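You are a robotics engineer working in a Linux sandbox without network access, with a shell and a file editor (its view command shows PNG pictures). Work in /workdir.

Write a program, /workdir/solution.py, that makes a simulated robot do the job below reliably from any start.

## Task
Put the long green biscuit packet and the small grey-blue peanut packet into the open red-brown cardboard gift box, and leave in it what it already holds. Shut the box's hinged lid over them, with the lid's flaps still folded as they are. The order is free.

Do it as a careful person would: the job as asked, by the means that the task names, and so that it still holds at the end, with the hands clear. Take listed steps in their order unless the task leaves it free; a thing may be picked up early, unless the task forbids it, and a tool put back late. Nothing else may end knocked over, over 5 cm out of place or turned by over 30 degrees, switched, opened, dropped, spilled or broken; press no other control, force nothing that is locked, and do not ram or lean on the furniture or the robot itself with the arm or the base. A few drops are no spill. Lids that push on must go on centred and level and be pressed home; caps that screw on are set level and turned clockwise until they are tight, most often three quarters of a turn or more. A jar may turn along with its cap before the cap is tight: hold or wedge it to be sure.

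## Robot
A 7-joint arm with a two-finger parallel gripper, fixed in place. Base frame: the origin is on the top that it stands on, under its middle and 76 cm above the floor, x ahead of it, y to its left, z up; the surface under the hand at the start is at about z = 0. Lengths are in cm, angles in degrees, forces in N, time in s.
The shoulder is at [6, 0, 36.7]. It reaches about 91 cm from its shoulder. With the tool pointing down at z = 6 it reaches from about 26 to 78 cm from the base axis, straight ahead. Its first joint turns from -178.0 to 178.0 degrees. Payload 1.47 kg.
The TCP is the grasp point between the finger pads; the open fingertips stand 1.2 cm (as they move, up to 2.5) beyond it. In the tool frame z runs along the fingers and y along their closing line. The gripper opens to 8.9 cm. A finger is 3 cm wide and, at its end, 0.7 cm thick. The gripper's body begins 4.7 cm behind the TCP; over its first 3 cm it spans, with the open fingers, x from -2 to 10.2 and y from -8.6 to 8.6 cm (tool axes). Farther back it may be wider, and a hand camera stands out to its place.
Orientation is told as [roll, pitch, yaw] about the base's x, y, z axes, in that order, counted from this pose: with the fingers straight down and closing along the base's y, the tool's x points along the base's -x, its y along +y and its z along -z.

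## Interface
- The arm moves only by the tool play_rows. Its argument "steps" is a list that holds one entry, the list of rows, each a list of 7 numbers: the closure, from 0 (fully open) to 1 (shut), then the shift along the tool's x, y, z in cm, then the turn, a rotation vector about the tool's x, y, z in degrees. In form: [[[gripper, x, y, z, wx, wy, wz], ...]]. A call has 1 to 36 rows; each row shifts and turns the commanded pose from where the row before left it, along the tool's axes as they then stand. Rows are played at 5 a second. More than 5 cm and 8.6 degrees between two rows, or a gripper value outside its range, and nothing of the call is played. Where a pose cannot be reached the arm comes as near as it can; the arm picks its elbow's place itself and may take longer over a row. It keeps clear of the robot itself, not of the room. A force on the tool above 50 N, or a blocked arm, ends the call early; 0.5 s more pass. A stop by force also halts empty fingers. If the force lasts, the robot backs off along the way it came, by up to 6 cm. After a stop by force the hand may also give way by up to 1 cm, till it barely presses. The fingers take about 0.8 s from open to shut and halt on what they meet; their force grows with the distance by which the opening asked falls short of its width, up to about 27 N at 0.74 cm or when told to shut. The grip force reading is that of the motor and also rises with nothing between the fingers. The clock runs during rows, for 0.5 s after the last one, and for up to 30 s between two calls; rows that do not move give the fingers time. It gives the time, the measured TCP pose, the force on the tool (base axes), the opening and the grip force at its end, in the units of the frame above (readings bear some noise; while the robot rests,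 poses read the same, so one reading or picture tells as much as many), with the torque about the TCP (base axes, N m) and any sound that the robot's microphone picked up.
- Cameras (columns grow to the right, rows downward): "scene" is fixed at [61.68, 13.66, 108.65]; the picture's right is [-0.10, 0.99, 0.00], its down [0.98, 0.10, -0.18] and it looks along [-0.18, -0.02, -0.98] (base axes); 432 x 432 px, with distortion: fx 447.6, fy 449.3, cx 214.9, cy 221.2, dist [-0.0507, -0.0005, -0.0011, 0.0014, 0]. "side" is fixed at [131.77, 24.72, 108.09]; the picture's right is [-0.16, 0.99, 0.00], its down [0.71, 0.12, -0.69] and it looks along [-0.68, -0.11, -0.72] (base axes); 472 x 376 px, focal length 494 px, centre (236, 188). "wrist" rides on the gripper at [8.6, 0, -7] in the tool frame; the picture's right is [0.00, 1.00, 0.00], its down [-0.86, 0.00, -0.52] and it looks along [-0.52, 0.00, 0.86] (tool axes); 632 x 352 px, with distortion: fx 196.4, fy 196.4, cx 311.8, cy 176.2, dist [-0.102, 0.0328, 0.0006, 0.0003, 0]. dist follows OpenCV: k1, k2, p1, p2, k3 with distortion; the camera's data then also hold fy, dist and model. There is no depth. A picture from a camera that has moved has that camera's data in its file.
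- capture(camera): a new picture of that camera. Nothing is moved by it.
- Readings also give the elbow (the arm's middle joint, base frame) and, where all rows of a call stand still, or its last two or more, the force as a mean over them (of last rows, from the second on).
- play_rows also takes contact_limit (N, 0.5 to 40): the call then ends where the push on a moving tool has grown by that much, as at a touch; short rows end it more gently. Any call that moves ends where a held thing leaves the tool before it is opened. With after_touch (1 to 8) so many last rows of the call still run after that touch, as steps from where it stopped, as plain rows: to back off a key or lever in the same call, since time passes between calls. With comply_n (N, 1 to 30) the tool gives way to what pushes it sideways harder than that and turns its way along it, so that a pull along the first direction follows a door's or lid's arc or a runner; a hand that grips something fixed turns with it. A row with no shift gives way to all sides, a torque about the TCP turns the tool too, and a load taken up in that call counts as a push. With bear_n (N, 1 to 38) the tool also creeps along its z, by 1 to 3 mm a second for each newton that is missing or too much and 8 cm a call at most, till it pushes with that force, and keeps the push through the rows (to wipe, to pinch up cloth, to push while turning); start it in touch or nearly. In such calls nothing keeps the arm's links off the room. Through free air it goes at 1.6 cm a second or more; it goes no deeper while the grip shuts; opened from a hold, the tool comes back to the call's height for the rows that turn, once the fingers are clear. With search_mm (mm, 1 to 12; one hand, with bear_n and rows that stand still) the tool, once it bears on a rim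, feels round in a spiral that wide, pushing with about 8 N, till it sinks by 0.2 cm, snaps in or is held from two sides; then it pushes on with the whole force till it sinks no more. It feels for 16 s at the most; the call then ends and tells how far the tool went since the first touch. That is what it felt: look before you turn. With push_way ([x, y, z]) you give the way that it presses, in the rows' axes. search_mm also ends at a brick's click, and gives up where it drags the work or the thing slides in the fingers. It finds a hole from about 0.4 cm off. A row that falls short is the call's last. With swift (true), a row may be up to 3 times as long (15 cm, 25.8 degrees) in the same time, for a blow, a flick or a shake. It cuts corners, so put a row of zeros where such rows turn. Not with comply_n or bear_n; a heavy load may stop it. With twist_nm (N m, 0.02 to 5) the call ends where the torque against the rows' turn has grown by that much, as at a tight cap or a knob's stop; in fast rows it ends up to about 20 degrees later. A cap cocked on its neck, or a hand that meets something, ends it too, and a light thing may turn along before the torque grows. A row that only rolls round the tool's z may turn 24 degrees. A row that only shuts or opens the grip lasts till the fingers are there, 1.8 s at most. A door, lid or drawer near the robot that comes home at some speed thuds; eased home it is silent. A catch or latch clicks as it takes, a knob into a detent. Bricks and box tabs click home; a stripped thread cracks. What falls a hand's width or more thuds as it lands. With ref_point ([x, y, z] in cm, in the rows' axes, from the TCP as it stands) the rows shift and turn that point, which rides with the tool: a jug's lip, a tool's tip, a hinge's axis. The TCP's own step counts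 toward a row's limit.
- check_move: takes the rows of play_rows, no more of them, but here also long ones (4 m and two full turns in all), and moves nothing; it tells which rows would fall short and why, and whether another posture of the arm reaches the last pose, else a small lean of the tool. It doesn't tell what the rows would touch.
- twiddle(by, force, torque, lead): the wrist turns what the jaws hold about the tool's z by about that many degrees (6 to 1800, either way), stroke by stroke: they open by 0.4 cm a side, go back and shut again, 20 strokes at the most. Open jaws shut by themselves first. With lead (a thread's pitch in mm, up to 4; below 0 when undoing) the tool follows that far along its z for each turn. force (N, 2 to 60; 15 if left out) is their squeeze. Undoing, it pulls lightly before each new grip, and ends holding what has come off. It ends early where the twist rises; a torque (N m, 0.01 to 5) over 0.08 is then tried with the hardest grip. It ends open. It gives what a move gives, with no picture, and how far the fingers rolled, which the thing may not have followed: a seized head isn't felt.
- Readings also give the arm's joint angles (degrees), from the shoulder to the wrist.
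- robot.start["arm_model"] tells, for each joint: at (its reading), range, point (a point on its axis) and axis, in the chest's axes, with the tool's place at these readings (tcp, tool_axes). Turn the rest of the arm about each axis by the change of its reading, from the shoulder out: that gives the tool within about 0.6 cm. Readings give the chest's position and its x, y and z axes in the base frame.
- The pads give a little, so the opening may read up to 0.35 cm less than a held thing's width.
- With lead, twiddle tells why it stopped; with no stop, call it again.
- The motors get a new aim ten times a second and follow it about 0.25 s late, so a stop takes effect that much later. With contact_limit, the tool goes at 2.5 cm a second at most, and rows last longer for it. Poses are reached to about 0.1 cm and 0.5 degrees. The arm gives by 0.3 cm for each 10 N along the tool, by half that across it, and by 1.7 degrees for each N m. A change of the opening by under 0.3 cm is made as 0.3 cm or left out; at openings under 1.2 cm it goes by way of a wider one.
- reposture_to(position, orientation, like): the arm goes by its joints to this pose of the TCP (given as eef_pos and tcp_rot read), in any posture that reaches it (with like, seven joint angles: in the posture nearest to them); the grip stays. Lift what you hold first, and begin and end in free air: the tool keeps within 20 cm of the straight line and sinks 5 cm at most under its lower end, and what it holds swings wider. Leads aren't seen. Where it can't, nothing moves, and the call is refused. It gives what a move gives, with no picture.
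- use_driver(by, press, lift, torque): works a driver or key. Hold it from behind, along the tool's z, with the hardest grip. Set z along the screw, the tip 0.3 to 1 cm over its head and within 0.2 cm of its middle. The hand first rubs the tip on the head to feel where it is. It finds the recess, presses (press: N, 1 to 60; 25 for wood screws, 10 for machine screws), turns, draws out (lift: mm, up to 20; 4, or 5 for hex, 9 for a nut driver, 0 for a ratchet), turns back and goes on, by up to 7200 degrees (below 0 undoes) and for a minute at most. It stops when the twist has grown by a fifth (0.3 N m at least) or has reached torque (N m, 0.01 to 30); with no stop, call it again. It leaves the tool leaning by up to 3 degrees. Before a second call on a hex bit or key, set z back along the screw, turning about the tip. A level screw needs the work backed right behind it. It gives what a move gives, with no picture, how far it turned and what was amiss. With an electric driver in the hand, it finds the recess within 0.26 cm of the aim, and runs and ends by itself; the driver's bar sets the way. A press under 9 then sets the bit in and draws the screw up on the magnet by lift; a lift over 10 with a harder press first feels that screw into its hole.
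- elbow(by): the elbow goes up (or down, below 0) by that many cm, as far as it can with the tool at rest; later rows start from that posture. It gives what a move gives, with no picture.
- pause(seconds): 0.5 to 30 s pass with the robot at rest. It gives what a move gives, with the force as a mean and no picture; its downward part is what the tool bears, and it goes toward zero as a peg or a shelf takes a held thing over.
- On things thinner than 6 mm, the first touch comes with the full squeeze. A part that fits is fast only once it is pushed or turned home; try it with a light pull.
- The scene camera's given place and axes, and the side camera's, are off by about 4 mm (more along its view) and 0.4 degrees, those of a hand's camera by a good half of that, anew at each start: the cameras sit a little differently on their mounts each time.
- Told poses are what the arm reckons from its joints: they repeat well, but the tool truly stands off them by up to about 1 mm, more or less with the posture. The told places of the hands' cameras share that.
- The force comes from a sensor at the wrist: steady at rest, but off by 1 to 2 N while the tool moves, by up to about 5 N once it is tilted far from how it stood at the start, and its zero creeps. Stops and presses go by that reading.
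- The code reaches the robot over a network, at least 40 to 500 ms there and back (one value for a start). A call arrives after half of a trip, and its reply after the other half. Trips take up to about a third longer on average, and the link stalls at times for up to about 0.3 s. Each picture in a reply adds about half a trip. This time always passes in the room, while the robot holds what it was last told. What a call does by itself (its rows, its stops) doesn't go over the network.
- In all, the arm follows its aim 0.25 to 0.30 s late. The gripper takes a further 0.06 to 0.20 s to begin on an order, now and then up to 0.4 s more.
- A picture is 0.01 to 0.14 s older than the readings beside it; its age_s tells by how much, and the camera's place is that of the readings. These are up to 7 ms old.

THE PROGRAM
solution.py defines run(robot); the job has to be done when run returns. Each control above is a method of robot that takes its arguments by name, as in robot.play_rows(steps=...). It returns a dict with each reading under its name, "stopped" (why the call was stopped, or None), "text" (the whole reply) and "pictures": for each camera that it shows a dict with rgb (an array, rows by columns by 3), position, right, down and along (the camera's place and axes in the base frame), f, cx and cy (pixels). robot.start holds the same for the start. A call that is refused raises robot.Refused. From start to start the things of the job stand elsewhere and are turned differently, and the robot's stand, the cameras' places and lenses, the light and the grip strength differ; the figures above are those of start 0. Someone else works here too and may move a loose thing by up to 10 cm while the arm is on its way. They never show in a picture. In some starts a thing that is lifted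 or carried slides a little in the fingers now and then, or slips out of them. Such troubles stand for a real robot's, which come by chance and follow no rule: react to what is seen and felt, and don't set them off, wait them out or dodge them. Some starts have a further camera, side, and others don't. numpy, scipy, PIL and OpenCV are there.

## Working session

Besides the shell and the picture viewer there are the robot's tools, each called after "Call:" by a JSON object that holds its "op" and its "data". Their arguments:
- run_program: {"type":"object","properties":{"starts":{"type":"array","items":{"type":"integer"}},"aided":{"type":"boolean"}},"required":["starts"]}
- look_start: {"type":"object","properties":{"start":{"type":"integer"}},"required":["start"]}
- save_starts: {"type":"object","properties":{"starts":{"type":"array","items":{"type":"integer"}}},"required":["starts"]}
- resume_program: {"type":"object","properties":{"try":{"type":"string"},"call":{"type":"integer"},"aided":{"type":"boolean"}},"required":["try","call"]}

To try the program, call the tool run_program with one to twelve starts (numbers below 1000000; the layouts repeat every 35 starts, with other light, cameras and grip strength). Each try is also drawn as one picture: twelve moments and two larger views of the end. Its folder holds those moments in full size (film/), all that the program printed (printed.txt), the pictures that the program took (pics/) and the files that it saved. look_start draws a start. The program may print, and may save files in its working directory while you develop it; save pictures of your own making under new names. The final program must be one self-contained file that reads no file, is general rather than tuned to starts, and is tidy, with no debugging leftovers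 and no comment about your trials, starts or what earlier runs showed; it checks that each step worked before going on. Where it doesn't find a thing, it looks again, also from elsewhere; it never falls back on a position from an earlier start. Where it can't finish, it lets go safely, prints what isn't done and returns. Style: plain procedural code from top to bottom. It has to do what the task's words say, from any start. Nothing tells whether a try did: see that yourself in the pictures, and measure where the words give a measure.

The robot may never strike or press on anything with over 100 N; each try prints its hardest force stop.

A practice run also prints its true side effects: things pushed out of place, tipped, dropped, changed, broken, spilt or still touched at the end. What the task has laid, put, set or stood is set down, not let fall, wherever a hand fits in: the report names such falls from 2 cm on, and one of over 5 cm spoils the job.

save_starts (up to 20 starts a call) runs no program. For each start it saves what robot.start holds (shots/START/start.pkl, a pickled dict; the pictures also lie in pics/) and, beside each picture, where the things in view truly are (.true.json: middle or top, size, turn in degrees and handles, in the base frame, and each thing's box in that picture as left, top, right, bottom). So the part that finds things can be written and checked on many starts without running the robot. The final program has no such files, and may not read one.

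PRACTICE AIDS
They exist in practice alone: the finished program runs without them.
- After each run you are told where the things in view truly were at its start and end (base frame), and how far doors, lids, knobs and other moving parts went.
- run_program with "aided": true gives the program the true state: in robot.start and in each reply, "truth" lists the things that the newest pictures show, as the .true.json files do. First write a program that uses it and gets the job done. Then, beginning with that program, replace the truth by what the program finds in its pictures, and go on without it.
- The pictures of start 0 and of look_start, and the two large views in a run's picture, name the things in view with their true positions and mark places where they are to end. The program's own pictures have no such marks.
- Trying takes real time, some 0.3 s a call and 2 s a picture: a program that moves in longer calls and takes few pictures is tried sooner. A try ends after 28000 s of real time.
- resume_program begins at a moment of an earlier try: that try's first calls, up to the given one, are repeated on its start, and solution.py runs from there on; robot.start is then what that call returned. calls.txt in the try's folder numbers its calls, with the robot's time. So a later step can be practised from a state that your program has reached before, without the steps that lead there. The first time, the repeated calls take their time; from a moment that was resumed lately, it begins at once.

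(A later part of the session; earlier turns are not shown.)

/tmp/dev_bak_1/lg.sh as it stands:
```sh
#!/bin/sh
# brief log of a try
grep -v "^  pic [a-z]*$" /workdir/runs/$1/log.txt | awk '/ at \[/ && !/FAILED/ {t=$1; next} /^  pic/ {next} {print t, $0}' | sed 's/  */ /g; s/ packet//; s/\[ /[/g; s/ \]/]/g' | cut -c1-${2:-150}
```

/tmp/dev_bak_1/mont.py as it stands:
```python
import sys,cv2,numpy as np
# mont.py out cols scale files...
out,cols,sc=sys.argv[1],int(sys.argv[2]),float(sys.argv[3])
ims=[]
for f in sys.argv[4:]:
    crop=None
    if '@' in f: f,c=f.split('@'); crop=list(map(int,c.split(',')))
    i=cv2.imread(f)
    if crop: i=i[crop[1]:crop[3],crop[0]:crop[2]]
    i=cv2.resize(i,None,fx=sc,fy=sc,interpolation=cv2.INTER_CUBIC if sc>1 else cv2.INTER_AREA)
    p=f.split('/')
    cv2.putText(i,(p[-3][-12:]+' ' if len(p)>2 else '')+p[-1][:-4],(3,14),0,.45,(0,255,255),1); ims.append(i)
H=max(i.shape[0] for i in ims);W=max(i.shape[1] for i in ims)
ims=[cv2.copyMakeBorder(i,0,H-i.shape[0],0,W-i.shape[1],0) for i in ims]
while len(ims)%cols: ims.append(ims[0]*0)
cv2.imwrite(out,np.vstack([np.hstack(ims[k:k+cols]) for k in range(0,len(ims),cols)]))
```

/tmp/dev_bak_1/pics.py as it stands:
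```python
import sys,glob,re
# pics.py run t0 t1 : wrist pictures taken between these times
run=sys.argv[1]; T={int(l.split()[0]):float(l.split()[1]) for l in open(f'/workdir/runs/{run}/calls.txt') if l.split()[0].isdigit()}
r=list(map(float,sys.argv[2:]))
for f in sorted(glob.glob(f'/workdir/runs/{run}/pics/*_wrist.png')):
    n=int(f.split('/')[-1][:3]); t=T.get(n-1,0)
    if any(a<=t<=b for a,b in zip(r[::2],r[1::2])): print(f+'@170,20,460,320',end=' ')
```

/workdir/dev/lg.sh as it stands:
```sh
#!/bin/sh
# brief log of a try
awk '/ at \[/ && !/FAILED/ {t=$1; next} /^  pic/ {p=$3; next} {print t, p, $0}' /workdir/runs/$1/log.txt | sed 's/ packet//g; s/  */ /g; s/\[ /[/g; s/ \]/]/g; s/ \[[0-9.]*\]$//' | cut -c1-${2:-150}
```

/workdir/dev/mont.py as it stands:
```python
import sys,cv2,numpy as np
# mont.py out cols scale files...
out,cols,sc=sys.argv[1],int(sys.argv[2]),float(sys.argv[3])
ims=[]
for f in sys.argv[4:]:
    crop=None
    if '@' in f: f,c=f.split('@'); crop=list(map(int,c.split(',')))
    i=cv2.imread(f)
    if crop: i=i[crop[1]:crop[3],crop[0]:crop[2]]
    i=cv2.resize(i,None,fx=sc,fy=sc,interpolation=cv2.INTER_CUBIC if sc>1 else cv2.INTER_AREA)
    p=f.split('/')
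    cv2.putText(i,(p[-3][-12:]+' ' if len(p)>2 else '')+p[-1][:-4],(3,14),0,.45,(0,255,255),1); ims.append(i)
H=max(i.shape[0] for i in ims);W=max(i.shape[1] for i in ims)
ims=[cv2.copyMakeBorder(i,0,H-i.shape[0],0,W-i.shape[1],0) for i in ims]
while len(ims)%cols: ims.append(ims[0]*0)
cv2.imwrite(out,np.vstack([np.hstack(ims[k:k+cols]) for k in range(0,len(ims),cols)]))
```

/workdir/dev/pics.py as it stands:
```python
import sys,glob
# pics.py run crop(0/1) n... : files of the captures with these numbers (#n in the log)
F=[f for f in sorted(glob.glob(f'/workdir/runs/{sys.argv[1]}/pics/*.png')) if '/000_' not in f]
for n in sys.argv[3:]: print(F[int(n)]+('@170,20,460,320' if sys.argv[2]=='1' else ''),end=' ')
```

Call:
{"op": "run_program", "data": {"starts": [20,3,21,17,29,19,23,26,18,7], "aided": true}}

```text
start 20: the program ran to its end; ended at 209 s after 107 calls; force stops 0; side effects: none; picture: runs/011_start20/film.png
truly, at the start (base frame, cm): biscuit packet middle [48.7, -42.5, 1.0], turned -170.0 degrees; gift box middle [9.1, -40.5, 3.2], turned 162.0 degrees; peanut packet middle [11.1, -17.7, 1.0], turned -96.0 degrees; box lid middle [7.0, -48.3, 13.0], turned to -10.0 degrees (shut 90.0, open -90.0); box left lid wing middle [15.9, -49.0, 13.0], turned to 88.0 degrees (shut 90.0, open 0.0); box tuck flap middle [7.0, -48.2, 19.7], turned to 102.0 degrees (shut 90.0, open 0.0); wafer bar middle [15.5, -42.5, 2.5], turned 162.0 degrees; box right lid wing middle [-0.7, -43.6, 13.0], turned to 88.0 degrees (shut 90.0, open 0.0); handful of shredded paper middle [13.3, -41.8, 0.9], turned 162.0 degrees
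truly, at the end (base frame, cm): biscuit packet middle [5.8, -39.1, 1.0]; gift box middle [9.1, -40.5, 3.2], turned 162.0 degrees; peanut packet middle [8.7, -40.7, 2.7]; box lid middle [9.4, -40.7, 6.4], turned to 90.0 degrees (shut 90.0, open -90.0); box tuck flap middle [11.5, -34.4, 5.1], turned to 102.0 degrees (shut 90.0, open 0.0); box right lid wing middle [1.1, -38.4, 4.4], turned to 88.0 degrees (shut 90.0, open 0.0); box left lid wing middle [17.6, -43.7, 4.4], turned to 88.0 degrees (shut 90.0, open 0.0); wafer bar middle [15.5, -42.5, 2.5], turned 162.0 degrees; handful of shredded paper middle [13.3, -41.8, 0.9], turned 162.0 degrees; gift with a red bow middle [-14.4, -29.5, 10.0], turned 136.0 degrees; upper blank right front tab middle [3.5, -54.3, 0.2], turned to -0.0 degrees (shut 90.0, open 0.0); lower blank right front tab middle [4.9, -54.9, 0.1], turned to -0.0 degrees (shut 90.0, open 0.0); piece of tape middle [-13.2, -51.7, 7.6], turned 127.0 degrees; maroon gift middle [-14.3, -29.7, 3.2], turned 134.0 degrees; upper blank front wall middle [12.2, -62.2, 0.2], turned to 0.0 degrees (shut 90.0, open 0.0); lower blank front wall middle [13.3, -63.0, 0.1], turned to 0.0 degrees (shut 90.0, open 0.0)
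truly, parts that move: box lid turns from 90 (shut) to -90 (open) degrees: -10 at the start, -10 to 90 on the way, 90 at the end; box left lid wing turns from 90 (shut) to 0 (open) degrees: 88 at the start, 88 to 88 on the way, 88 at the end; box tuck flap turns from 90 (shut) to 0 (open) degrees: 102 at the start, 102 to 102 on the way, 102 at the end; box right lid wing turns from 90 (shut) to 0 (open) degrees: 88 at the start, 88 to 88 on the way, 88 at the end; upper blank right front tab turns from 90 (shut) to 0 (open) degrees: -0 at the start, -0 to -0 on the way, -0 at the end; lower blank right front tab turns from 90 (shut) to 0 (open) degrees: -0 at the start, -0 to -0 on the way, -0 at the end; upper blank right wall turns from 90 (shut) to 0 (open) degrees: 0 at the start, 0 to 0 on the way, 0 at the end; upper blank front wall turns from 90 (shut) to 0 (open) degrees: 0 at the start, 0 to 0 on the way, 0 at the end
failed move 204.3 stopped in row 20: the force on the tool changed by as much as was asked; the commanded po
Done: both packets are in the box and its lid is shut.
cpu 64

start 3: the program ran to its end; ended at 337 s after 133 calls; force stops 0; side effects: peanuts was dropped, not set down; peanut packet was let fall 24 cm into its place; picture: runs/011_start3/film.png
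truly, at the start (base frame, cm): biscuit packet middle [44.8, -50.5, 1.0], turned 43.0 degrees; gift box middle [38.3, -71.6, 3.2], turned -32.0 degrees; peanut packet middle [20.4, -11.8, 1.0], turned 151.0 degrees; box lid middle [42.3, -64.5, 13.0], turned to -10.1 degrees (shut 90.0, open -90.0); gift with a red bow middle [-0.2, -43.6, 10.0], turned 136.0 degrees; gift with a pink bow middle [-14.0, -57.1, 10.0], turned 134.0 degrees; maroon gift middle [-0.1, -43.8, 3.2], turned 134.0 degrees; gift with a pink knot middle [-13.8, -57.2, 3.2], turned 135.0 degrees; tape roll middle [-6.5, -71.5, 7.8], turned to -0.0 degrees (shut 0.0, open 360.0); tape dispenser middle [-3.5, -69.2, 4.5], turned 127.0 degrees
truly, at the end (base frame, cm): biscuit packet middle [40.7, -72.7, 1.3]; gift box middle [38.3, -71.6, 3.2], turned -32.0 degrees; peanut packet middle [32.1, -56.0, 0.9]; box lid middle [42.3, -64.5, 13.0], turned to -10.2 degrees (shut 90.0, open -90.0); box left lid wing middle [33.9, -61.5, 13.0], turned to 88.0 degrees (shut 90.0, open 0.0); box tuck flap middle [42.3, -64.5, 19.6], turned to 102.0 degrees (shut 90.0, open 0.0); box right lid wing middle [48.6, -70.9, 13.0], turned to 88.0 degrees (shut 90.0, open 0.0); wafer bar middle [32.6, -68.0, 2.6], turned -33.0 degrees; handful of shredded paper middle [34.5, -69.3, 1.0], turned -33.0 degrees; lower blank right front tab middle [19.0, -69.0, 0.1], turned to 0.0 degrees (shut 90.0, open 0.0); upper blank right front tab middle [17.6, -68.5, 0.2], turned to -0.0 degrees (shut 90.0, open 0.0); upper blank front wall middle [26.3, -76.3, 0.2], turned to 0.1 degrees (shut 90.0, open 0.0); lower blank front wall middle [27.5, -77.2, 0.1], turned to -0.0 degrees (shut 90.0, open 0.0); gift with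 a red bow middle [-0.2, -43.6, 10.0], turned 136.0 degrees; piece of tape middle [0.9, -65.8, 7.6], turned 127.0 degrees; lower blank right wall middle [12.0, -76.4, 0.1], turned to 0.0 degrees (shut 90.0, open 0.0)
truly, parts that move: box lid turns from 90 (shut) to -90 (open) degrees: -10.1 at the start, -10.2 to -10.1 on the way, -10.2 at the end; tape roll turns from 0 (shut) to 360 (open) degrees: -0 at the start, -0 to -0 on the way, -0 at the end; box tuck flap turns from 90 (shut) to 0 (open) degrees: 102 at the start, 102 to 102 on the way, 102 at the end; box left lid wing turns from 90 (shut) to 0 (open) degrees: 88 at the start, 88 to 88 on the way, 88 at the end; box right lid wing turns from 90 (shut) to 0 (open) degrees: 88 at the start, 88 to 88 on the way, 88 at the end; lower blank front wall turns from 90 (shut) to 0 (open) degrees: -0 at the start, -0 to -0 on the way, -0 at the end; upper blank front wall turns from 90 (shut) to 0 (open) degrees: 0.1 at the start, 0.1 to 0.1 on the way, 0.1 at the end; upper blank left front tab turns from 90 (shut) to 0 (open) degrees: 0 at the start, 0 to 0 on the way, 0 at the end
Not done: the peanut packet could not be put into the box; its lid is left open.
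cpu 162

start 21: the program ran to its end; ended at 401 s after 202 calls; force stops 0; side effects: none; picture: runs/011_start21/film.png
truly, at the start (base frame, cm): biscuit packet middle [66.7, 55.2, 1.0], turned 94.0 degrees; gift box middle [58.9, 36.3, 3.2], turned 33.0 degrees; peanut packet middle [25.2, 16.2, 1.0], turned -77.0 degrees; box lid middle [54.2, 42.9, 13.0], turned to -10.0 degrees (shut 90.0, open -90.0); box left lid wing middle [48.0, 36.4, 13.0], turned to 88.0 degrees (shut 90.0, open 0.0); box tuck flap middle [54.2, 42.8, 19.7], turned to 102.0 degrees (shut 90.0, open 0.0); wafer bar middle [53.2, 32.7, 2.5], turned 33.0 degrees; box right lid wing middle [62.6, 45.9, 13.0], turned to 88.0 degrees (shut 90.0, open 0.0); handful of shredded paper middle [55.2, 33.9, 0.9], turned 33.0 degrees
truly, at the end (base frame, cm): biscuit packet middle [63.8, 35.6, 2.1]; gift box middle [58.9, 36.3, 3.2], turned 33.0 degrees; peanut packet middle [59.3, 36.8, 2.5]; box lid middle [58.5, 36.1, 6.4], turned to 90.0 degrees (shut 90.0, open -90.0); box tuck flap middle [62.0, 30.8, 5.2], turned to 110.0 degrees (shut 90.0, open 0.0); box left lid wing middle [51.0, 31.8, 4.4], turned to 88.0 degrees (shut 90.0, open 0.0); box right lid wing middle [65.7, 41.1, 4.4], turned to 88.0 degrees (shut 90.0, open 0.0); wafer bar middle [53.3, 32.6, 2.5], turned 33.0 degrees; handful of shredded paper middle [55.2, 33.9, 0.9], turned 33.0 degrees; upper blank right front tab middle [75.5, 24.7, 0.2], turned to -0.0 degrees (shut 90.0, open 0.0); lower blank right front tab middle [76.1, 26.1, 0.1], turned to -0.0 degrees (shut 90.0, open 0.0); gift with a red bow middle [50.7, 6.9, 10.0], turned -134.0 degrees; piece of tape middle [72.9,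 8.0, 7.6], turned -142.0 degrees; upper blank front wall middle [83.4, 33.4, 0.2], turned to 0.0 degrees (shut 90.0, open 0.0); lower blank front wall middle [84.2, 34.5, 0.1], turned to 0.0 degrees (shut 90.0, open 0.0); maroon gift middle [50.9, 6.9, 3.2], turned -135.0 degrees
truly, parts that move: box lid turns from 90 (shut) to -90 (open) degrees: -10 at the start, -10 to 90 on the way, 90 at the end; box left lid wing turns from 90 (shut) to 0 (open) degrees: 88 at the start, 88 to 88 on the way, 88 at the end; box tuck flap turns from 90 (shut) to 0 (open) degrees: 102 at the start, 102 to 110 on the way, 110 at the end; box right lid wing turns from 90 (shut) to 0 (open) degrees: 88 at the start, 88 to 88 on the way, 88 at the end; lower blank right front tab turns from 90 (shut) to 0 (open) degrees: -0 at the start, -0 to -0 on the way, -0 at the end; upper blank right front tab turns from 90 (shut) to 0 (open) degrees: -0 at the start, -0 to -0 on the way, -0 at the end; upper blank front wall turns from 90 (shut) to 0 (open) degrees: 0 at the start, 0 to 0 on the way, 0 at the end; lower blank front wall turns from 90 (shut) to 0 (open) degrees: 0 at the start, 0 to 0 on the way, 0 at the end
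Done: both packets are in the box and its lid is shut.
cpu 141

start 17: the program ran to its end; ended at 247 s after 118 calls; force stops 0; side effects: none; picture: runs/011_start17/film.png
truly, at the start (base frame, cm): biscuit packet middle [34.3, 26.5, 1.0], turned -44.0 degrees; gift box middle [48.8, 22.0, 3.2], turned 37.0 degrees; peanut packet middle [26.5, 16.8, 1.0], turned -40.0 degrees; box lid middle [43.6, 28.2, 13.0], turned to -10.0 degrees (shut 90.0, open -90.0); box tuck flap middle [43.6, 28.1, 19.7], turned to 102.0 degrees (shut 90.0, open 0.0); box left lid wing middle [37.9, 21.3, 13.0], turned to 88.0 degrees (shut 90.0, open 0.0); box right lid wing middle [51.7, 31.8, 13.0], turned to 88.0 degrees (shut 90.0, open 0.0); wafer bar middle [43.4, 17.9, 2.5], turned 37.0 degrees; handful of shredded paper middle [45.2, 19.3, 0.9], turned 37.0 degrees
truly, at the end (base frame, cm): biscuit packet middle [51.8, 23.7, 1.0]; gift box middle [48.8, 22.0, 3.2], turned 37.0 degrees; peanut packet middle [50.5, 24.7, 2.7]; box lid middle [48.4, 21.8, 6.4], turned to 90.0 degrees (shut 90.0, open -90.0); box right lid wing middle [55.1, 27.3, 4.4], turned to 88.0 degrees (shut 90.0, open 0.0); box left lid wing middle [41.2, 16.9, 4.4], turned to 88.0 degrees (shut 90.0, open 0.0); box tuck flap middle [52.3, 16.6, 5.1], turned to 102.0 degrees (shut 90.0, open 0.0); wafer bar middle [43.4, 17.9, 2.5], turned 37.0 degrees; handful of shredded paper middle [45.3, 19.3, 0.9], turned 37.0 degrees; upper blank front wall middle [62.2, 12.2, 0.2], turned to 0.0 degrees (shut 90.0, open 0.0); lower blank front wall middle [63.0, 13.3, 0.1], turned to 0.0 degrees (shut 90.0, open 0.0); lower blank right front tab middle [54.9, 4.9, 0.1],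 turned to -0.0 degrees (shut 90.0, open 0.0); upper blank right front tab middle [54.3, 3.5, 0.2], turned to -0.0 degrees (shut 90.0, open 0.0); upper blank left front tab middle [69.6, 21.2, 0.2], turned to 0.0 degrees (shut 90.0, open 0.0); lower blank left front tab middle [70.7, 22.1, 0.1], turned to 0.0 degrees (shut 90.0, open 0.0); flat box blank middle [69.7, 5.7, 0.2], turned -131.0 degrees
truly, parts that move: box lid turns from 90 (shut) to -90 (open) degrees: -10 at the start, -10 to 90 on the way, 90 at the end; box tuck flap turns from 90 (shut) to 0 (open) degrees: 102 at the start, 102 to 102 on the way, 102 at the end; box left lid wing turns from 90 (shut) to 0 (open) degrees: 88 at the start, 88 to 88 on the way, 88 at the end; box right lid wing turns from 90 (shut) to 0 (open) degrees: 88 at the start, 88 to 88 on the way, 88 at the end; lower blank front wall turns from 90 (shut) to 0 (open) degrees: 0 at the start, 0 to 0 on the way, 0 at the end; upper blank front wall turns from 90 (shut) to 0 (open) degrees: 0 at the start, 0 to 0 on the way, 0 at the end; upper blank left front tab turns from 90 (shut) to 0 (open) degrees: 0 at the start, 0 to 0 on the way, 0 at the end; lower blank left front tab turns from 90 (shut) to 0 (open) degrees: 0 at the start, 0 to 0 on the way, 0 at the end
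failed move 240.8 stopped in row 20: the force on the tool changed by as much as was asked; the commanded po
Done: both packets are in the box and its lid is shut.
cpu 61

start 29: the program ran to its end; ended at 135 s after 88 calls; force stops 0; side effects: none; picture: runs/011_start29/film.png
truly, at the start (base frame, cm): biscuit packet middle [55.1, 41.7, 1.0], turned -86.0 degrees; gift box middle [37.5, 13.2, 3.2], turned 133.0 degrees; peanut packet middle [20.9, 6.6, 1.0], turned -154.0 degrees; box lid middle [31.8, 7.4, 13.0], turned to -10.0 degrees (shut 90.0, open -90.0); box left lid wing middle [39.2, 2.4, 13.0], turned to 88.0 degrees (shut 90.0, open 0.0); box tuck flap middle [31.9, 7.5, 19.7], turned to 102.0 degrees (shut 90.0, open 0.0); gift with a red bow middle [33.0, -10.8, 10.0], turned -134.0 degrees; piece of tape middle [55.2, -9.7, 7.6], turned -142.0 degrees; gift with a pink bow middle [46.5, -24.6, 10.0], turned -136.0 degrees; tape roll middle [60.9, -17.1, 7.8], turned to -0.0 degrees (shut 0.0, open 360.0); maroon gift middle [33.2, -10.7, 3.2], turned -135.0 degrees; tape dispenser middle [58.6, -14.1, 4.5], turned -142.0 degrees; gift with a pink knot middle [46.6, -24.4, 3.2], turned -134.0 degrees; wafer bar middle [42.0, 8.2, 2.5], turned 133.0 degrees; box right lid wing middle [27.4, 15.2, 13.0], turned to 88.0 degrees (shut 90.0, open 0.0); handful of shredded paper middle [40.5, 9.9, 0.9], turned 133.0 degrees
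truly, at the end (base frame, cm): biscuit packet middle [35.2, 15.7, 1.0]; gift box middle [37.5, 13.2, 3.2], turned 133.0 degrees; peanut packet middle [20.9, 6.6, 1.0], turned -154.0 degrees; box lid middle [31.8, 7.4, 13.0], turned to -10.0 degrees (shut 90.0, open -90.0); gift tag middle [-0.7, -67.2, 0.0], turned -144.0 degrees; gift tag middle [8.5, -59.4, 0.0], turned -129.0 degrees; marker pen middle [8.1, -71.8, 0.9], turned -123.0 degrees; rubber stamp middle [20.2, -52.7, 3.8], turned -143.0 degrees; kitchen scale tare button middle [11.3, -82.7, 1.9], slid to -0.0 (shut 0.0, open 0.2); ink pad middle [29.7, -62.2, 0.8], turned -131.0 degrees; kitchen scale middle [21.2, -84.8, 0.9], turned -135.0 degrees
truly, parts that move: box lid turns from 90 (shut) to -90 (open) degrees: -10 at the start, -10 to -10 on the way, -10 at the end; box left lid wing turns from 90 (shut) to 0 (open) degrees: 88 at the start, 88 to 88 on the way, 88 at the end; box tuck flap turns from 90 (shut) to 0 (open) degrees: 102 at the start, 102 to 102 on the way, 102 at the end; tape roll turns from 0 (shut) to 360 (open) degrees: -0 at the start, -0 to -0 on the way, -0 at the end; box right lid wing turns from 90 (shut) to 0 (open) degrees: 88 at the start, 88 to 88 on the way, 88 at the end; upper blank right front tab turns from 90 (shut) to 0 (open) degrees: -0 at the start, -0 to -0 on the way, -0 at the end; lower blank right front tab turns from 90 (shut) to 0 (open) degrees: -0 at the start, -0 to -0 on the way, -0 at the end; upper blank front wall turns from 90 (shut) to 0 (open) degrees: 0 at the start, 0 to 0 on the way, 0 at the end
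Not done: the peanut packet could not be put into the box; its lid is left open.
cpu 43

start 19: the program ran to its end; ended at 291 s after 130 calls; force stops 0; side effects: none; picture: runs/011_start19/film.png
truly, at the start (base frame, cm): biscuit packet middle [27.4, -41.5, 1.0], turned -20.0 degrees; gift box middle [32.2, -63.0, 3.2], turned -132.0 degrees; peanut packet middle [7.5, -20.5, 1.0], turned -94.0 degrees; box lid middle [38.4, -68.2, 13.0], turned to -10.0 degrees (shut 90.0, open -90.0); box left lid wing middle [42.8, -60.3, 13.0], turned to 88.0 degrees (shut 90.0, open 0.0); wafer bar middle [36.7, -58.1, 2.5], turned -132.0 degrees; box tuck flap middle [38.3, -68.1, 19.7], turned to 102.0 degrees (shut 90.0, open 0.0)
truly, at the end (base frame, cm): biscuit packet middle [29.7, -65.4, 1.0]; gift box middle [32.2, -63.0, 3.2], turned -132.0 degrees; peanut packet middle [29.8, -63.5, 2.6]; box lid middle [32.5, -62.8, 6.4], turned to 90.0 degrees (shut 90.0, open -90.0); box tuck flap middle [27.7, -58.4, 5.1], turned to 102.0 degrees (shut 90.0, open 0.0); box left lid wing middle [38.6, -56.6, 4.4], turned to 88.0 degrees (shut 90.0, open 0.0); box right lid wing middle [27.0, -69.5, 4.4], turned to 88.0 degrees (shut 90.0, open 0.0); wafer bar middle [36.7, -58.1, 2.5], turned -132.0 degrees; handful of shredded paper middle [35.1, -59.8, 0.9], turned -132.0 degrees; upper blank left front tab middle [21.2, -69.6, 0.2], turned to 0.0 degrees (shut 90.0, open 0.0); lower blank left front tab middle [22.1, -70.8, 0.1], turned to 0.0 degrees (shut 90.0, open 0.0); lower blank front wall middle [13.3, -63.0, 0.1], turned to 0.0 degrees (shut 90.0, open 0.0); upper blank front wall middle [12.2, -62.2, 0.2], turned to 0.0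 degrees (shut 90.0, open 0.0); upper blank left wall middle [14.7, -77.5, 0.2], turned to 0.0 degrees (shut 90.0, open 0.0); lower blank left wall middle [15.3, -78.4, 0.1], turned to 0.0 degrees (shut 90.0, open 0.0); flat box blank middle [5.7, -69.7, 0.2], turned 139.0 degrees
truly, parts that move: box lid turns from 90 (shut) to -90 (open) degrees: -10 at the start, -10 to 90 on the way, 90 at the end; box left lid wing turns from 90 (shut) to 0 (open) degrees: 88 at the start, 88 to 88 on the way, 88 at the end; box tuck flap turns from 90 (shut) to 0 (open) degrees: 102 at the start, 102 to 102 on the way, 102 at the end; box right lid wing turns from 90 (shut) to 0 (open) degrees: 88 at the start, 88 to 88 on the way, 88 at the end; upper blank left front tab turns from 90 (shut) to 0 (open) degrees: 0 at the start, 0 to 0 on the way, 0 at the end; lower blank left front tab turns from 90 (shut) to 0 (open) degrees: 0 at the start, 0 to 0 on the way, 0 at the end; lower blank front wall turns from 90 (shut) to 0 (open) degrees: 0 at the start, 0 to 0 on the way, 0 at the end; upper blank front wall turns from 90 (shut) to 0 (open) degrees: 0 at the start, 0 to 0 on the way, 0 at the end
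Done: both packets are in the box and its lid is shut.
cpu 67

start 23: the program ran to its end; ended at 190 s after 83 calls; force stops 0; side effects: none; picture: runs/011_start23/film.png
truly, at the start (base frame, cm): biscuit packet middle [85.4, -1.1, 1.0], turned -159.0 degrees; gift box middle [80.7, -19.5, 3.2], turned -89.0 degrees; peanut packet middle [33.8, -4.8, 1.0], turned 151.0 degrees; box lid middle [88.8, -19.0, 13.0], turned to -10.0 degrees (shut 90.0, open -90.0); gift with a red bow middle [30.7, -31.0, 10.0], turned -179.0 degrees; maroon gift middle [30.9, -31.1, 3.2], turned 179.0 degrees; gift with a pink bow middle [30.5, -50.3, 10.0], turned 179.0 degrees
truly, at the end (base frame, cm): biscuit packet middle [80.8, -20.9, 1.8]; gift box middle [80.7, -19.5, 3.2], turned -89.0 degrees; peanut packet middle [80.3, -20.8, 3.5]; box lid middle [80.8, -19.1, 6.4], turned to 90.0 degrees (shut 90.0, open -90.0); box tuck flap middle [74.2, -19.2, 5.1], turned to 102.0 degrees (shut 90.0, open 0.0); box left lid wing middle [81.0, -10.4, 4.4], turned to 88.0 degrees (shut 90.0, open 0.0); wafer bar middle [80.6, -12.8, 2.5], turned -89.0 degrees; box right lid wing middle [81.3, -27.8, 4.4], turned to 88.0 degrees (shut 90.0, open 0.0); handful of shredded paper middle [80.6, -15.1, 0.9], turned -89.0 degrees; upper blank left front tab middle [84.2, -34.3, 0.2], turned to 0.0 degrees (shut 90.0, open 0.0); lower blank front wall middle [74.0, -35.2, 0.1], turned to 0.0 degrees (shut 90.0, open 0.0); lower blank left front tab middle [85.7, -34.4, 0.1], turned to 0.0 degrees (shut 90.0, open 0.0); upper blank front wall middle [72.6, -35.4, 0.2], turned to 0.0 degrees (shut 90.0, open 0.0); lower blank right front tab middle [62.3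, -35.4, 0.1], turned to -0.0 degrees (shut 90.0, open 0.0); upper blank right front tab middle [60.9, -36.0, 0.2], turned to -0.0 degrees (shut 90.0, open 0.0); upper blank left wall middle [85.2, -44.5, 0.2], turned to 0.0 degrees (shut 90.0, open 0.0)
truly, parts that move: box lid turns from 90 (shut) to -90 (open) degrees: -10 at the start, -10 to 90 on the way, 90 at the end; box tuck flap turns from 90 (shut) to 0 (open) degrees: 102 at the start, 102 to 102 on the way, 102 at the end; box right lid wing turns from 90 (shut) to 0 (open) degrees: 88 at the start, 88 to 88 on the way, 88 at the end; box left lid wing turns from 90 (shut) to 0 (open) degrees: 88 at the start, 88 to 88 on the way, 88 at the end; lower blank front wall turns from 90 (shut) to 0 (open) degrees: 0 at the start, 0 to 0 on the way, 0 at the end; upper blank front wall turns from 90 (shut) to 0 (open) degrees: 0 at the start, 0 to 0 on the way, 0 at the end; upper blank left front tab turns from 90 (shut) to 0 (open) degrees: 0 at the start, 0 to 0 on the way, 0 at the end; lower blank left front tab turns from 90 (shut) to 0 (open) degrees: 0 at the start, 0 to 0 on the way, 0 at the end
failed move 179.6 stopped in row 29: the force on the tool changed by as much as was asked; the commanded po
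Done: both packets are in the box and its lid is shut.
cpu 59

start 26: the program ran to its end; ended at 218 s after 86 calls; force stops 0; side effects: none; picture: runs/011_start26/film.png
truly, at the start (base frame, cm): biscuit packet middle [88.4, 3.9, 1.0], turned 74.0 degrees; gift box middle [84.3, -17.4, 3.2], turned 172.0 degrees; peanut packet middle [35.2, 6.4, 1.0], turned 4.0 degrees; box lid middle [83.5, -25.4, 13.0], turned to -10.0 degrees (shut 90.0, open -90.0)
truly, at the end (base frame, cm): biscuit packet middle [82.5, -16.9, 1.5]; gift box middle [84.3, -17.4, 3.2], turned 172.0 degrees; peanut packet middle [82.5, -16.3, 3.1]; box lid middle [84.7, -17.5, 6.4], turned to 90.0 degrees (shut 90.0, open -90.0); box right lid wing middle [76.0, -16.6, 4.4], turned to 88.0 degrees (shut 90.0, open 0.0); box tuck flap middle [85.6, -11.0, 5.1], turned to 102.0 degrees (shut 90.0, open 0.0); box left lid wing middle [93.2, -19.2, 4.4], turned to 88.0 degrees (shut 90.0, open 0.0); wafer bar middle [91.0, -18.4, 2.5], turned 172.0 degrees; handful of shredded paper middle [88.7, -18.0, 0.9], turned 172.0 degrees; upper blank front wall middle [82.6, -35.4, 0.2], turned to 0.0 degrees (shut 90.0, open 0.0); upper blank right front tab middle [70.9, -36.0, 0.2], turned to -0.0 degrees (shut 90.0, open 0.0); lower blank front wall middle [84.0, -35.2, 0.1], turned to 0.0 degrees (shut 90.0, open 0.0); upper blank left front tab middle [94.2, -34.3, 0.2], turned to 0.0 degrees (shut 90.0, open 0.0); lower blank left front tab middle [95.7, -34.4, 0.1], turned to 0.0 degrees (shut 90.0, open 0.0); flat box blank middle [83.3, -45.3, 0.2], turned -176.0 degrees; upper blank right wall middle [71.4, -46.2, 0.2], turned to 0.0 degrees (shut 90.0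, open 0.0)
truly, parts that move: box lid turns from 90 (shut) to -90 (open) degrees: -10 at the start, -10 to 90 on the way, 90 at the end; box tuck flap turns from 90 (shut) to 0 (open) degrees: 102 at the start, 102 to 102 on the way, 102 at the end; box right lid wing turns from 90 (shut) to 0 (open) degrees: 88 at the start, 88 to 88 on the way, 88 at the end; box left lid wing turns from 90 (shut) to 0 (open) degrees: 88 at the start, 88 to 88 on the way, 88 at the end; upper blank front wall turns from 90 (shut) to 0 (open) degrees: 0 at the start, 0 to 0 on the way, 0 at the end; upper blank right front tab turns from 90 (shut) to 0 (open) degrees: -0 at the start, -0 to -0 on the way, -0 at the end; upper blank left front tab turns from 90 (shut) to 0 (open) degrees: 0 at the start, 0 to 0 on the way, 0 at the end; lower blank left front tab turns from 90 (shut) to 0 (open) degrees: 0 at the start, 0 to 0 on the way, 0 at the end
Done: both packets are in the box and its lid is shut.
cpu 63

start 18: the program ran to its end; ended at 146 s after 86 calls; force stops 0; side effects: none; picture: runs/011_start18/film.png
truly, at the start (base frame, cm): biscuit packet middle [46.8, 59.5, 1.0], turned -109.0 degrees; gift box middle [52.7, 34.0, 3.2], turned 155.0 degrees; peanut packet middle [35.5, 51.2, 1.0], turned 138.0 degrees; box lid middle [49.5, 26.5, 13.0], turned to -10.0 degrees (shut 90.0, open -90.0); gift with a red bow middle [50.7, 6.9, 10.0], turned -134.0 degrees; box tuck flap middle [49.6, 26.6, 19.7], turned to 102.0 degrees (shut 90.0, open 0.0); gift with a pink bow middle [64.2, -6.9, 10.0], turned -136.0 degrees; maroon gift middle [50.9, 6.9, 3.2], turned -135.0 degrees; box left lid wing middle [58.3, 24.6, 13.0], turned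 to 88.0 degrees (shut 90.0, open 0.0); gift with a pink knot middle [64.3, -6.7, 3.2], turned -134.0 degrees; piece of tape middle [72.9, 8.0, 7.6], turned -142.0 degrees; box right lid wing middle [42.6, 32.1, 13.0], turned to 88.0 degrees (shut 90.0, open 0.0)
truly, at the end (base frame, cm): biscuit packet middle [49.8, 35.7, 1.0]; gift box middle [52.7, 34.0, 3.2], turned 155.0 degrees; peanut packet middle [51.9, 33.2, 2.7]; box lid middle [53.0, 33.8, 6.4], turned to 90.0 degrees (shut 90.0, open -90.0); box right lid wing middle [45.0, 37.2, 4.4], turned to 88.0 degrees (shut 90.0, open 0.0); box left lid wing middle [60.7, 29.7, 4.4], turned to 88.0 degrees (shut 90.0, open 0.0); box tuck flap middle [55.8, 39.7, 5.1], turned to 102.0 degrees (shut 90.0, open 0.0); wafer bar middle [58.8, 31.1, 2.5], turned 155.0 degrees; handful of shredded paper middle [56.7, 32.1, 0.9], turned 155.0 degrees; gift with a red bow middle [50.7, 6.9, 10.0], turned -134.0 degrees; maroon gift middle [50.9, 6.9, 3.2], turned -135.0 degrees; piece of tape middle [72.9, 8.0, 7.6], turned -142.0 degrees; upper blank right front tab middle [75.5, 24.7, 0.2], turned to -0.0 degrees (shut 90.0, open 0.0); lower blank right front tab middle [76.1, 26.1, 0.1], turned to -0.0 degrees (shut 90.0, open 0.0); gift with a pink bow middle [64.2, -6.9, 10.0], turned -136.0 degrees; upper blank front wall middle [83.4, 33.4, 0.2], turned to 0.0 degrees (shut 90.0, open 0.0)
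truly, parts that move: box lid turns from 90 (shut) to -90 (open) degrees: -10 at the start, -10 to 90 on the way, 90 at the end; box tuck flap turns from 90 (shut) to 0 (open) degrees: 102 at the start, 102 to 102 on the way, 102 at the end; box left lid wing turns from 90 (shut) to 0 (open) degrees: 88 at the start, 88 to 88 on the way, 88 at the end; box right lid wing turns from 90 (shut) to 0 (open) degrees: 88 at the start, 88 to 88 on the way, 88 at the end; upper blank right front tab turns from 90 (shut) to 0 (open) degrees: -0 at the start, -0 to -0 on the way, -0 at the end; lower blank right front tab turns from 90 (shut) to 0 (open) degrees: -0 at the start, -0 to -0 on the way, -0 at the end; upper blank front wall turns from 90 (shut) to 0 (open) degrees: 0 at the start, 0 to 0 on the way, 0 at the end; lower blank front wall turns from 90 (shut) to 0 (open) degrees: 0 at the start, 0 to 0 on the way, 0 at the end
Done: both packets are in the box and its lid is shut.
cpu 42

start 7: the program ran to its end; ended at 275 s after 147 calls; force stops 0; side effects: none; picture: runs/011_start7/film.png
truly, at the start (base frame, cm): biscuit packet middle [63.4, 58.1, 1.0], turned -68.0 degrees; gift box middle [47.6, 31.8, 3.2], turned 60.0 degrees; peanut packet middle [28.4, 25.2, 1.0], turned -94.0 degrees; box lid middle [40.4, 35.5, 13.0], turned to -10.0 degrees (shut 90.0, open -90.0); box tuck flap middle [40.5, 35.5, 19.7], turned to 102.0 degrees (shut 90.0, open 0.0); box left lid wing middle [37.9, 27.0, 13.0], turned to 88.0 degrees (shut 90.0, open 0.0); box right lid wing middle [46.6, 42.0, 13.0], turned to 88.0 degrees (shut 90.0, open 0.0); wafer bar middle [44.3, 26.0, 2.5], turned 60.0 degrees; handful of shredded paper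 middle [45.4, 28.0, 0.9], turned 60.0 degrees
truly, at the end (base frame, cm): gift box middle [47.7, 31.8, 3.2], turned 60.0 degrees; peanut packet middle [47.1, 33.0, 2.7]; box lid middle [47.4, 31.5, 6.4], turned to 90.0 degrees (shut 90.0, open -90.0); box tuck flap middle [53.1, 28.3, 5.1], turned to 102.0 degrees (shut 90.0, open 0.0); box right lid wing middle [51.4, 39.2, 4.4], turned to 88.0 degrees (shut 90.0, open 0.0); box left lid wing middle [42.7, 24.2, 4.4], turned to 88.0 degrees (shut 90.0, open 0.0); wafer bar middle [44.3, 26.0, 2.5], turned 60.0 degrees; upper blank left front tab middle [69.6, 21.2, 0.2], turned to 0.0 degrees (shut 90.0, open 0.0); lower blank front wall middle [63.0, 13.3, 0.1], turned to 0.0 degrees (shut 90.0, open 0.0); upper blank front wall middle [62.2, 12.2, 0.2], turned to 0.0 degrees (shut 90.0, open 0.0); lower blank left front tab middle [70.7, 22.1, 0.1], turned to 0.0 degrees (shut 90.0, open 0.0); lower blank right front tab middle [54.9, 4.9, 0.1], turned to -0.0 degrees (shut 90.0, open 0.0); upper blank right front tab middle [54.3, 3.5, 0.2], turned to -0.0 degrees (shut 90.0, open 0.0); upper blank left wall middle [77.5, 14.7, 0.2], turned to 0.0 degrees (shut 90.0, open 0.0); flat box blank middle [69.7, 5.7, 0.2], turned -131.0 degrees; lower blank left wall middle [78.4, 15.4, 0.1], turned to 0.0 degrees (shut 90.0, open 0.0)
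truly, parts that move: box lid turns from 90 (shut) to -90 (open) degrees: -10 at the start, -10 to 90 on the way, 90 at the end; box tuck flap turns from 90 (shut) to 0 (open) degrees: 102 at the start, 102 to 102 on the way, 102 at the end; box left lid wing turns from 90 (shut) to 0 (open) degrees: 88 at the start, 88 to 88 on the way, 88 at the end; box right lid wing turns from 90 (shut) to 0 (open) degrees: 88 at the start, 88 to 88 on the way, 88 at the end; upper blank left front tab turns from 90 (shut) to 0 (open) degrees: 0 at the start, 0 to 0 on the way, 0 at the end; lower blank left front tab turns from 90 (shut) to 0 (open) degrees: 0 at the start, 0 to 0 on the way, 0 at the end; lower blank front wall turns from 90 (shut) to 0 (open) degrees: 0 at the start, 0 to 0 on the way, 0 at the end; upper blank front wall turns from 90 (shut) to 0 (open) degrees: 0 at the start, 0 to 0 on the way, 0 at the end
failed move 270.1 stopped in row 21: the force on the tool changed by as much as was asked; the commanded po
Done: both packets are in the box and its lid is shut.
cpu 80
```

```bash
cd /workdir
cat > dev/tr.py <<'E'
import sys,re
# truth trail of a try: changes of the packets' and the box's true places
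t='0';last={}
for l in open(f'/workdir/runs/{sys.argv[1]}/log.txt'):
    m=re.match(r'\s+([\d.]+) at \[(.*?)\] \[(.*?)\] gap ([\d.]+)',l)
    if m: t,p,g=m.group(1),[round(float(x)) for x in m.group(2).split(',')],m.group(4)
    if l.startswith('  pic'):
        o=''
        for n,c in re.findall(r'(bisc|pean|gift) \[(.*?)\]',l):
            c=[float(x) for x in c.split(',')]
            if n in last and max(abs(a-b) for a,b in zip(c,last[n]))>.45: o+=f' {n}{c}'
            last[n]=c
        if o: print(t,l.split()[2],'tcp',p,g,o.replace(', ',' '))
E
dev/lg.sh 011_start3 130 | sed -n '5,200p' | grep -v "right_col\|in_reach"; python3 dev/tr.py 011_start3
```

```text
16.9 #6 inspect_box ([37.9 -71.7 328. 100.]) -> ({} {} {} {})
16.9 #9 find_packets (biscuit) -> (([44.2 -51.6 40. 1.3] 0.78) ([13.6 -39.6 220. 1.3] 0.31) ([20.2 -11.4 280. 1.3] 0.28) ([-5. -58
28.9 #11 fit_packet (biscuit [44.2 -51.6 40. 1.3] 14.00) -> ([44.85 -50.4 42. 1.3] 0.82)
28.9 #11 plan_transfer (biscuit [44.85 -50.4 42. 1.3]) -> ([179.35 -11.09 -4.38 0. 2.04 -0.02 3.9 -124.67 -12.46 -21.06] 3.52)
51.8 #12 fit_box 1 ([34.52 -69.97 349. 100.] 0.35) before 44/70 after 41
51.8 #12 box_moved () -> False
54.4 #13 fit_packet (biscuit [44.85 -50.4 42. 1.3] 3.00) -> ([44.65 -50.2 44. 1.3] 0.74)
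65.1 #15 held [0.09 0.03 0.15] swing -0.1 q 0.89
67.7 #15 plan_place (biscuit <15>) -> ([2.53 0.01 3.71 -117.63 -10.38 -23.46] 3.25)
76.5 #16 held [0.25 0.08 -0.09] swing -0.6 q 0.69
78.7 #17 held [-0.03 0.02 0.03] swing 0.2 q 0.95
80.9 #18 fit_box 1 ([38.13 -70.95 327.3 100.] 0.48) before 57/58 after 58
80.9 #18 box_moved () -> False
92.9 #19 lay_in_box (biscuit) -> True
95.0 #20 fit_packet (biscuit [38.2 -71.1 327.65 100.] 6.00 -0.70) -> ([40.75 -72.55 306. 3.3] 0.76)
95.0 #20_in_box (biscuit) -> [2.93 0.14 -21.65 3.3]
95.0 #23 find_packets (peanut) -> (([19.6 -12.6 140. 1.3] 0.83) ([-2.6 -90. 100. 1.3] 0.52) ([44.8 -50.4 220. 1.3] 0.51) ([19. -67
105.5 #25 fit_packet (peanut [19.6 -12.6 140. 1.3] 14.00) -> ([20.4 -11.8 148. 1.3] 0.86)
105.5 #25 plan_transfer (peanut [20.4 -11.8 148. 1.3]) -> ([172.33 -24.44 -3.19 0.06 0.52 0.49 5.39 -92.94 -10.44 -26.66] 5.37)
125.0 #26 fit_box 1 ([38.35 -72.22 325.4 100.] 0.96) before 259/290 after 277
125.0 #26 box_moved () -> False
127.4 #27 fit_packet (peanut [20.4 -11.8 148. 1.3] 3.00) -> ([20.35 -12.25 150. 1.3] 0.82)
142.9 #29 held [-0.27 0.09 1.09] swing -0.2 q 0.64
144.8 #30 held [-0.06 0.05 0.06] swing 0.0 q 0.93
148.6 #30 plan_place (peanut <15>) -> ([1.69 0.49 4.96 219.34 -25.22 -13.21] 3.87)
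160.3 #31 held [-2.03 -0.78 -0.3] swing 1.6 q 0.27
162.5 #32 held [0.02 -0.43 0.93] swing -2.2 q 0.50
164.8 #32 lay_in_box (peanut) -> False
167.4 #33 fit_packet (peanut [38.2 -71.1 327.65 100.] 6.00 -0.70) -> ([40.35 -73.75 36. 4.3] 0.37)
167.4 #33_in_box (peanut) -> None
167.4 #36 find_packets (peanut) -> (([31. -55.8 40. 1.3] 0.61) ([-1.4 -90. 100. 1.3] 0.49) ([47.8 -45. 0. 1.3] 0.43) ([26.8 -45. 0
176.9 #38 fit_packet (peanut [31. -55.8 40. 1.3] 14.00) -> ([32.1 -55.8 38. 1.3] 0.86)
176.9 #38 plan_transfer (peanut [32.1 -55.8 38. 1.3]) -> ([0.6 -15.77 -0.27 0.5 0.8 0.74 5.09 -89.71 -7.61 -28.13] 4.76)
200.3 #39 fit_box 1 ([38.2 -71.7 325.8 100.] 0.87) before 97/135 after 118
200.3 #39 box_moved () -> False
202.9 #40 fit_packet (peanut [32.1 -55.8 38. 1.3] 3.00) -> ([32.7 -55.3 80. 1.3] 0.68)
206.2 #43 find_packets (peanut) -> (([31.6 -55.8 40. 1.3] 0.77) ([-1.4 -90. 100. 1.3] 0.49) ([46.6 -45. 0. 1.3] 0.43) ([-18.2 -28.
215.3 #45 fit_packet (peanut [31.6 -55.8 40. 1.3] 14.00) -> ([32. -55.8 38. 1.3] 0.87)
215.3 #45 plan_transfer (peanut [32. -55.8 38. 1.3]) -> ([2.85 -13.91 0.36 0.34 0.74 0.62 5.09 -92.32 -9.75 -27.86] 4.65)
234.5 #46 fit_box 1 ([38.2 -71.62 325.8 100.] 0.85) before 90/127 after 108
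234.5 #46 box_moved () -> False
237.1 #47 fit_packet (peanut [32. -55.8 38. 1.3] 3.00) -> ([32.6 -55.35 80. 1.3] 0.68)
240.1 #50 find_packets (peanut) -> (([31.6 -55.8 40. 1.3] 0.77) ([-1.4 -90. 100. 1.3] 0.49) ([46.6 -45. 0. 1.3] 0.43) ([-18.2 -28.
248.2 #52 fit_packet (peanut [31.6 -55.8 40. 1.3] 14.00) -> ([32. -55.8 38. 1.3] 0.86)
248.2 #52 plan_transfer (peanut [32. -55.8 38. 1.3]) -> ([2.85 -13.91 0.36 0.34 0.74 0.62 5.09 -92.32 -9.75 -27.86] 4.65)
266.3 #53 fit_box 1 ([38.27 -71.62 326.15 100.] 0.87) before 94/128 after 112
266.3 #53 box_moved () -> False
269.0 #54 fit_packet (peanut [32. -55.8 38. 1.3] 3.00) -> ([32.6 -55.35 80. 1.3] 0.69)
272.1 #57 find_packets (peanut) -> (([31.6 -55.8 40. 1.3] 0.77) ([-1.4 -90. 100. 1.3] 0.49) ([46.6 -45. 0. 1.3] 0.43) ([-18.2 -28.
281.1 #59 fit_packet (peanut [31.6 -55.8 40. 1.3] 14.00) -> ([32. -55.8 38. 1.3] 0.87)
281.1 #59 plan_transfer (peanut [32. -55.8 38. 1.3]) -> ([2.85 -13.91 0.36 0.34 0.74 0.62 5.09 -92.32 -9.75 -27.86] 4.65)
299.0 #60 fit_box 1 ([38.2 -71.62 325.75 100.] 0.86) before 91/127 after 109
299.0 #60 box_moved () -> False
301.7 #61 fit_packet (peanut [32. -55.8 38. 1.3] 3.00) -> ([32.6 -55.35 80. 1.3] 0.69)
304.7 #64 find_packets (peanut) -> (([31.6 -55.8 40. 1.3] 0.77) ([-1.4 -90. 100. 1.3] 0.49) ([46.6 -45. 0. 1.3] 0.43) ([-18.2 -28.
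313.7 #66 fit_packet (peanut [31.6 -55.8 40. 1.3] 14.00) -> ([32. -55.8 38. 1.3] 0.86)
313.7 #66 plan_transfer (peanut [32. -55.8 38. 1.3]) -> ([2.85 -13.91 0.36 0.34 0.74 0.62 5.09 -92.32 -9.75 -27.86] 4.65)
331.6 #67 fit_box 1 ([38.2 -71.62 326.5 100.] 0.86) before 91/127 after 109
331.6 #67 box_moved () -> False
334.2 #68 fit_packet (peanut [32. -55.8 38. 1.3] 3.00) -> ([32.6 -55.35 80. 1.3] 0.68)
65.1 #15 tcp [45, -51, 8] 3.48  bisc[44.9 -50.4 5.8]
76.5 #16 tcp [40, -72, 28] 3.48  bisc[40.3 -72.6 25.9]
87.2 #19 tcp [40, -72, 6] 3.48  bisc[40.3 -72.6 3.6]
95.0 #20 tcp [41, -65, 28] 6.2  bisc[40.7 -72.7 1.3]
142.9 #29 tcp [21, -11, 8] 3.96  pean[20.5 -11.5 5.6]
144.8 #30 tcp [21, -11, 12] 3.96  pean[20.5 -11.4 9.1]
160.3 #31 tcp [38, -71, 28] 3.96  pean[32.1 -56.0 0.9]
```

```bash
cd /workdir; grep -n " at \[" runs/011_start3/log.txt | awk '$2>124 && $2<168' | cut -d: -f2 | sed 's/  */ /g' | cut -c1-150; python3 dev/mont.py /tmp/m.png 5 1.05 $(python3 dev/pics.py 011_start3 1 27 28 29 30 31 38 40 16 19 20)
```

```text
 125.0 at [21.43, -10.85, 27.96] [-3.2, -24.5, -129.6] gap 6.2 F [-0.1, -0.5, -0.2] J [-13, -48, 2, 163, -19, 80, -55] 
 127.4 at [21.04, -11.2, 8.08] [-3.3, -24.5, -129.6] gap 8.28 F [-0.5, -0.5, 0.1] J [-26, -1, 3, 172, -50, 30, -24] 
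 129.5 at [20.66, -11.59, 4.87] [-3.3, -24.5, -129.6] gap 8.28 F [-0.3, -0.5, 0.4] J [-27, 11, -1, 168, -68, 25, -10] 
 132.0 at [20.68, -11.59, 2.39] [-3.2, -24.5, -129.6] gap 8.28 F [-0.1, -0.7, 0.3] J [-26, 19, -3, 164, -78, 23, 0] 
 140.8 at [20.96, -11.38, 3.16] [-3.3, -24.5, -129.6] gap 3.96 F [-0.4, -0.7, 0.7] J [-26, 17, -2, 165, -74, 24, -3] 
 142.9 at [21.06, -11.26, 8.08] [-3.3, -24.5, -129.6] gap 3.96 F [-0.3, -0.8, 0.0] J [-26, -1, 3, 172, -51, 30, -24] 
 144.8 at [21.12, -11.15, 11.57] [-3.2, -24.4, -129.6] gap 3.96 F [-0.4, -0.7, -0.3] J [-22, -14, 3, 175, -36, 37, -37] 
 146.6 at [21.03, -11.31, 8.1] [-3.3, -24.5, -129.6] gap 3.96 F [-0.4, -0.2, 0.2] J [-27, -1, 4, 172, -51, 30, -25] 
 148.6 at [21.46, -10.86, 27.98] [-3.2, -24.4, -129.6] gap 3.96 F [-0.2, -0.4, -0.3] J [-15, -48, 4, 164, -18, 80, -57] 
 160.3 at [38.5, -71.12, 27.94] [-13.2, -25.3, 6.9] gap 3.96 F [0.7, 0.4, -0.1] J [-63, 61, -22, 41, 44, 65, 91] 
 162.5 at [38.47, -71.12, 27.94] [-18.8, -21.2, 21.3] gap 3.96 F [0.1, 0.1, -0.2] J [-63, 61, -20, 41, 43, 65, 78] 
 164.8 at [38.47, -71.13, 27.97] [-13.3, -25.2, 7.1] gap 3.96 F [0.1, 0.5, -0.2] J [-63, 61, -21, 41, 44, 65, 91] 
 167.4 at [40.64, -65.43, 28.0] [-10.7, 10.3, 24.8] gap 3.96 F [0.2, -0.2, 0.2] J [-56, 56, -8, 43, -5, 71, 96] 
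```

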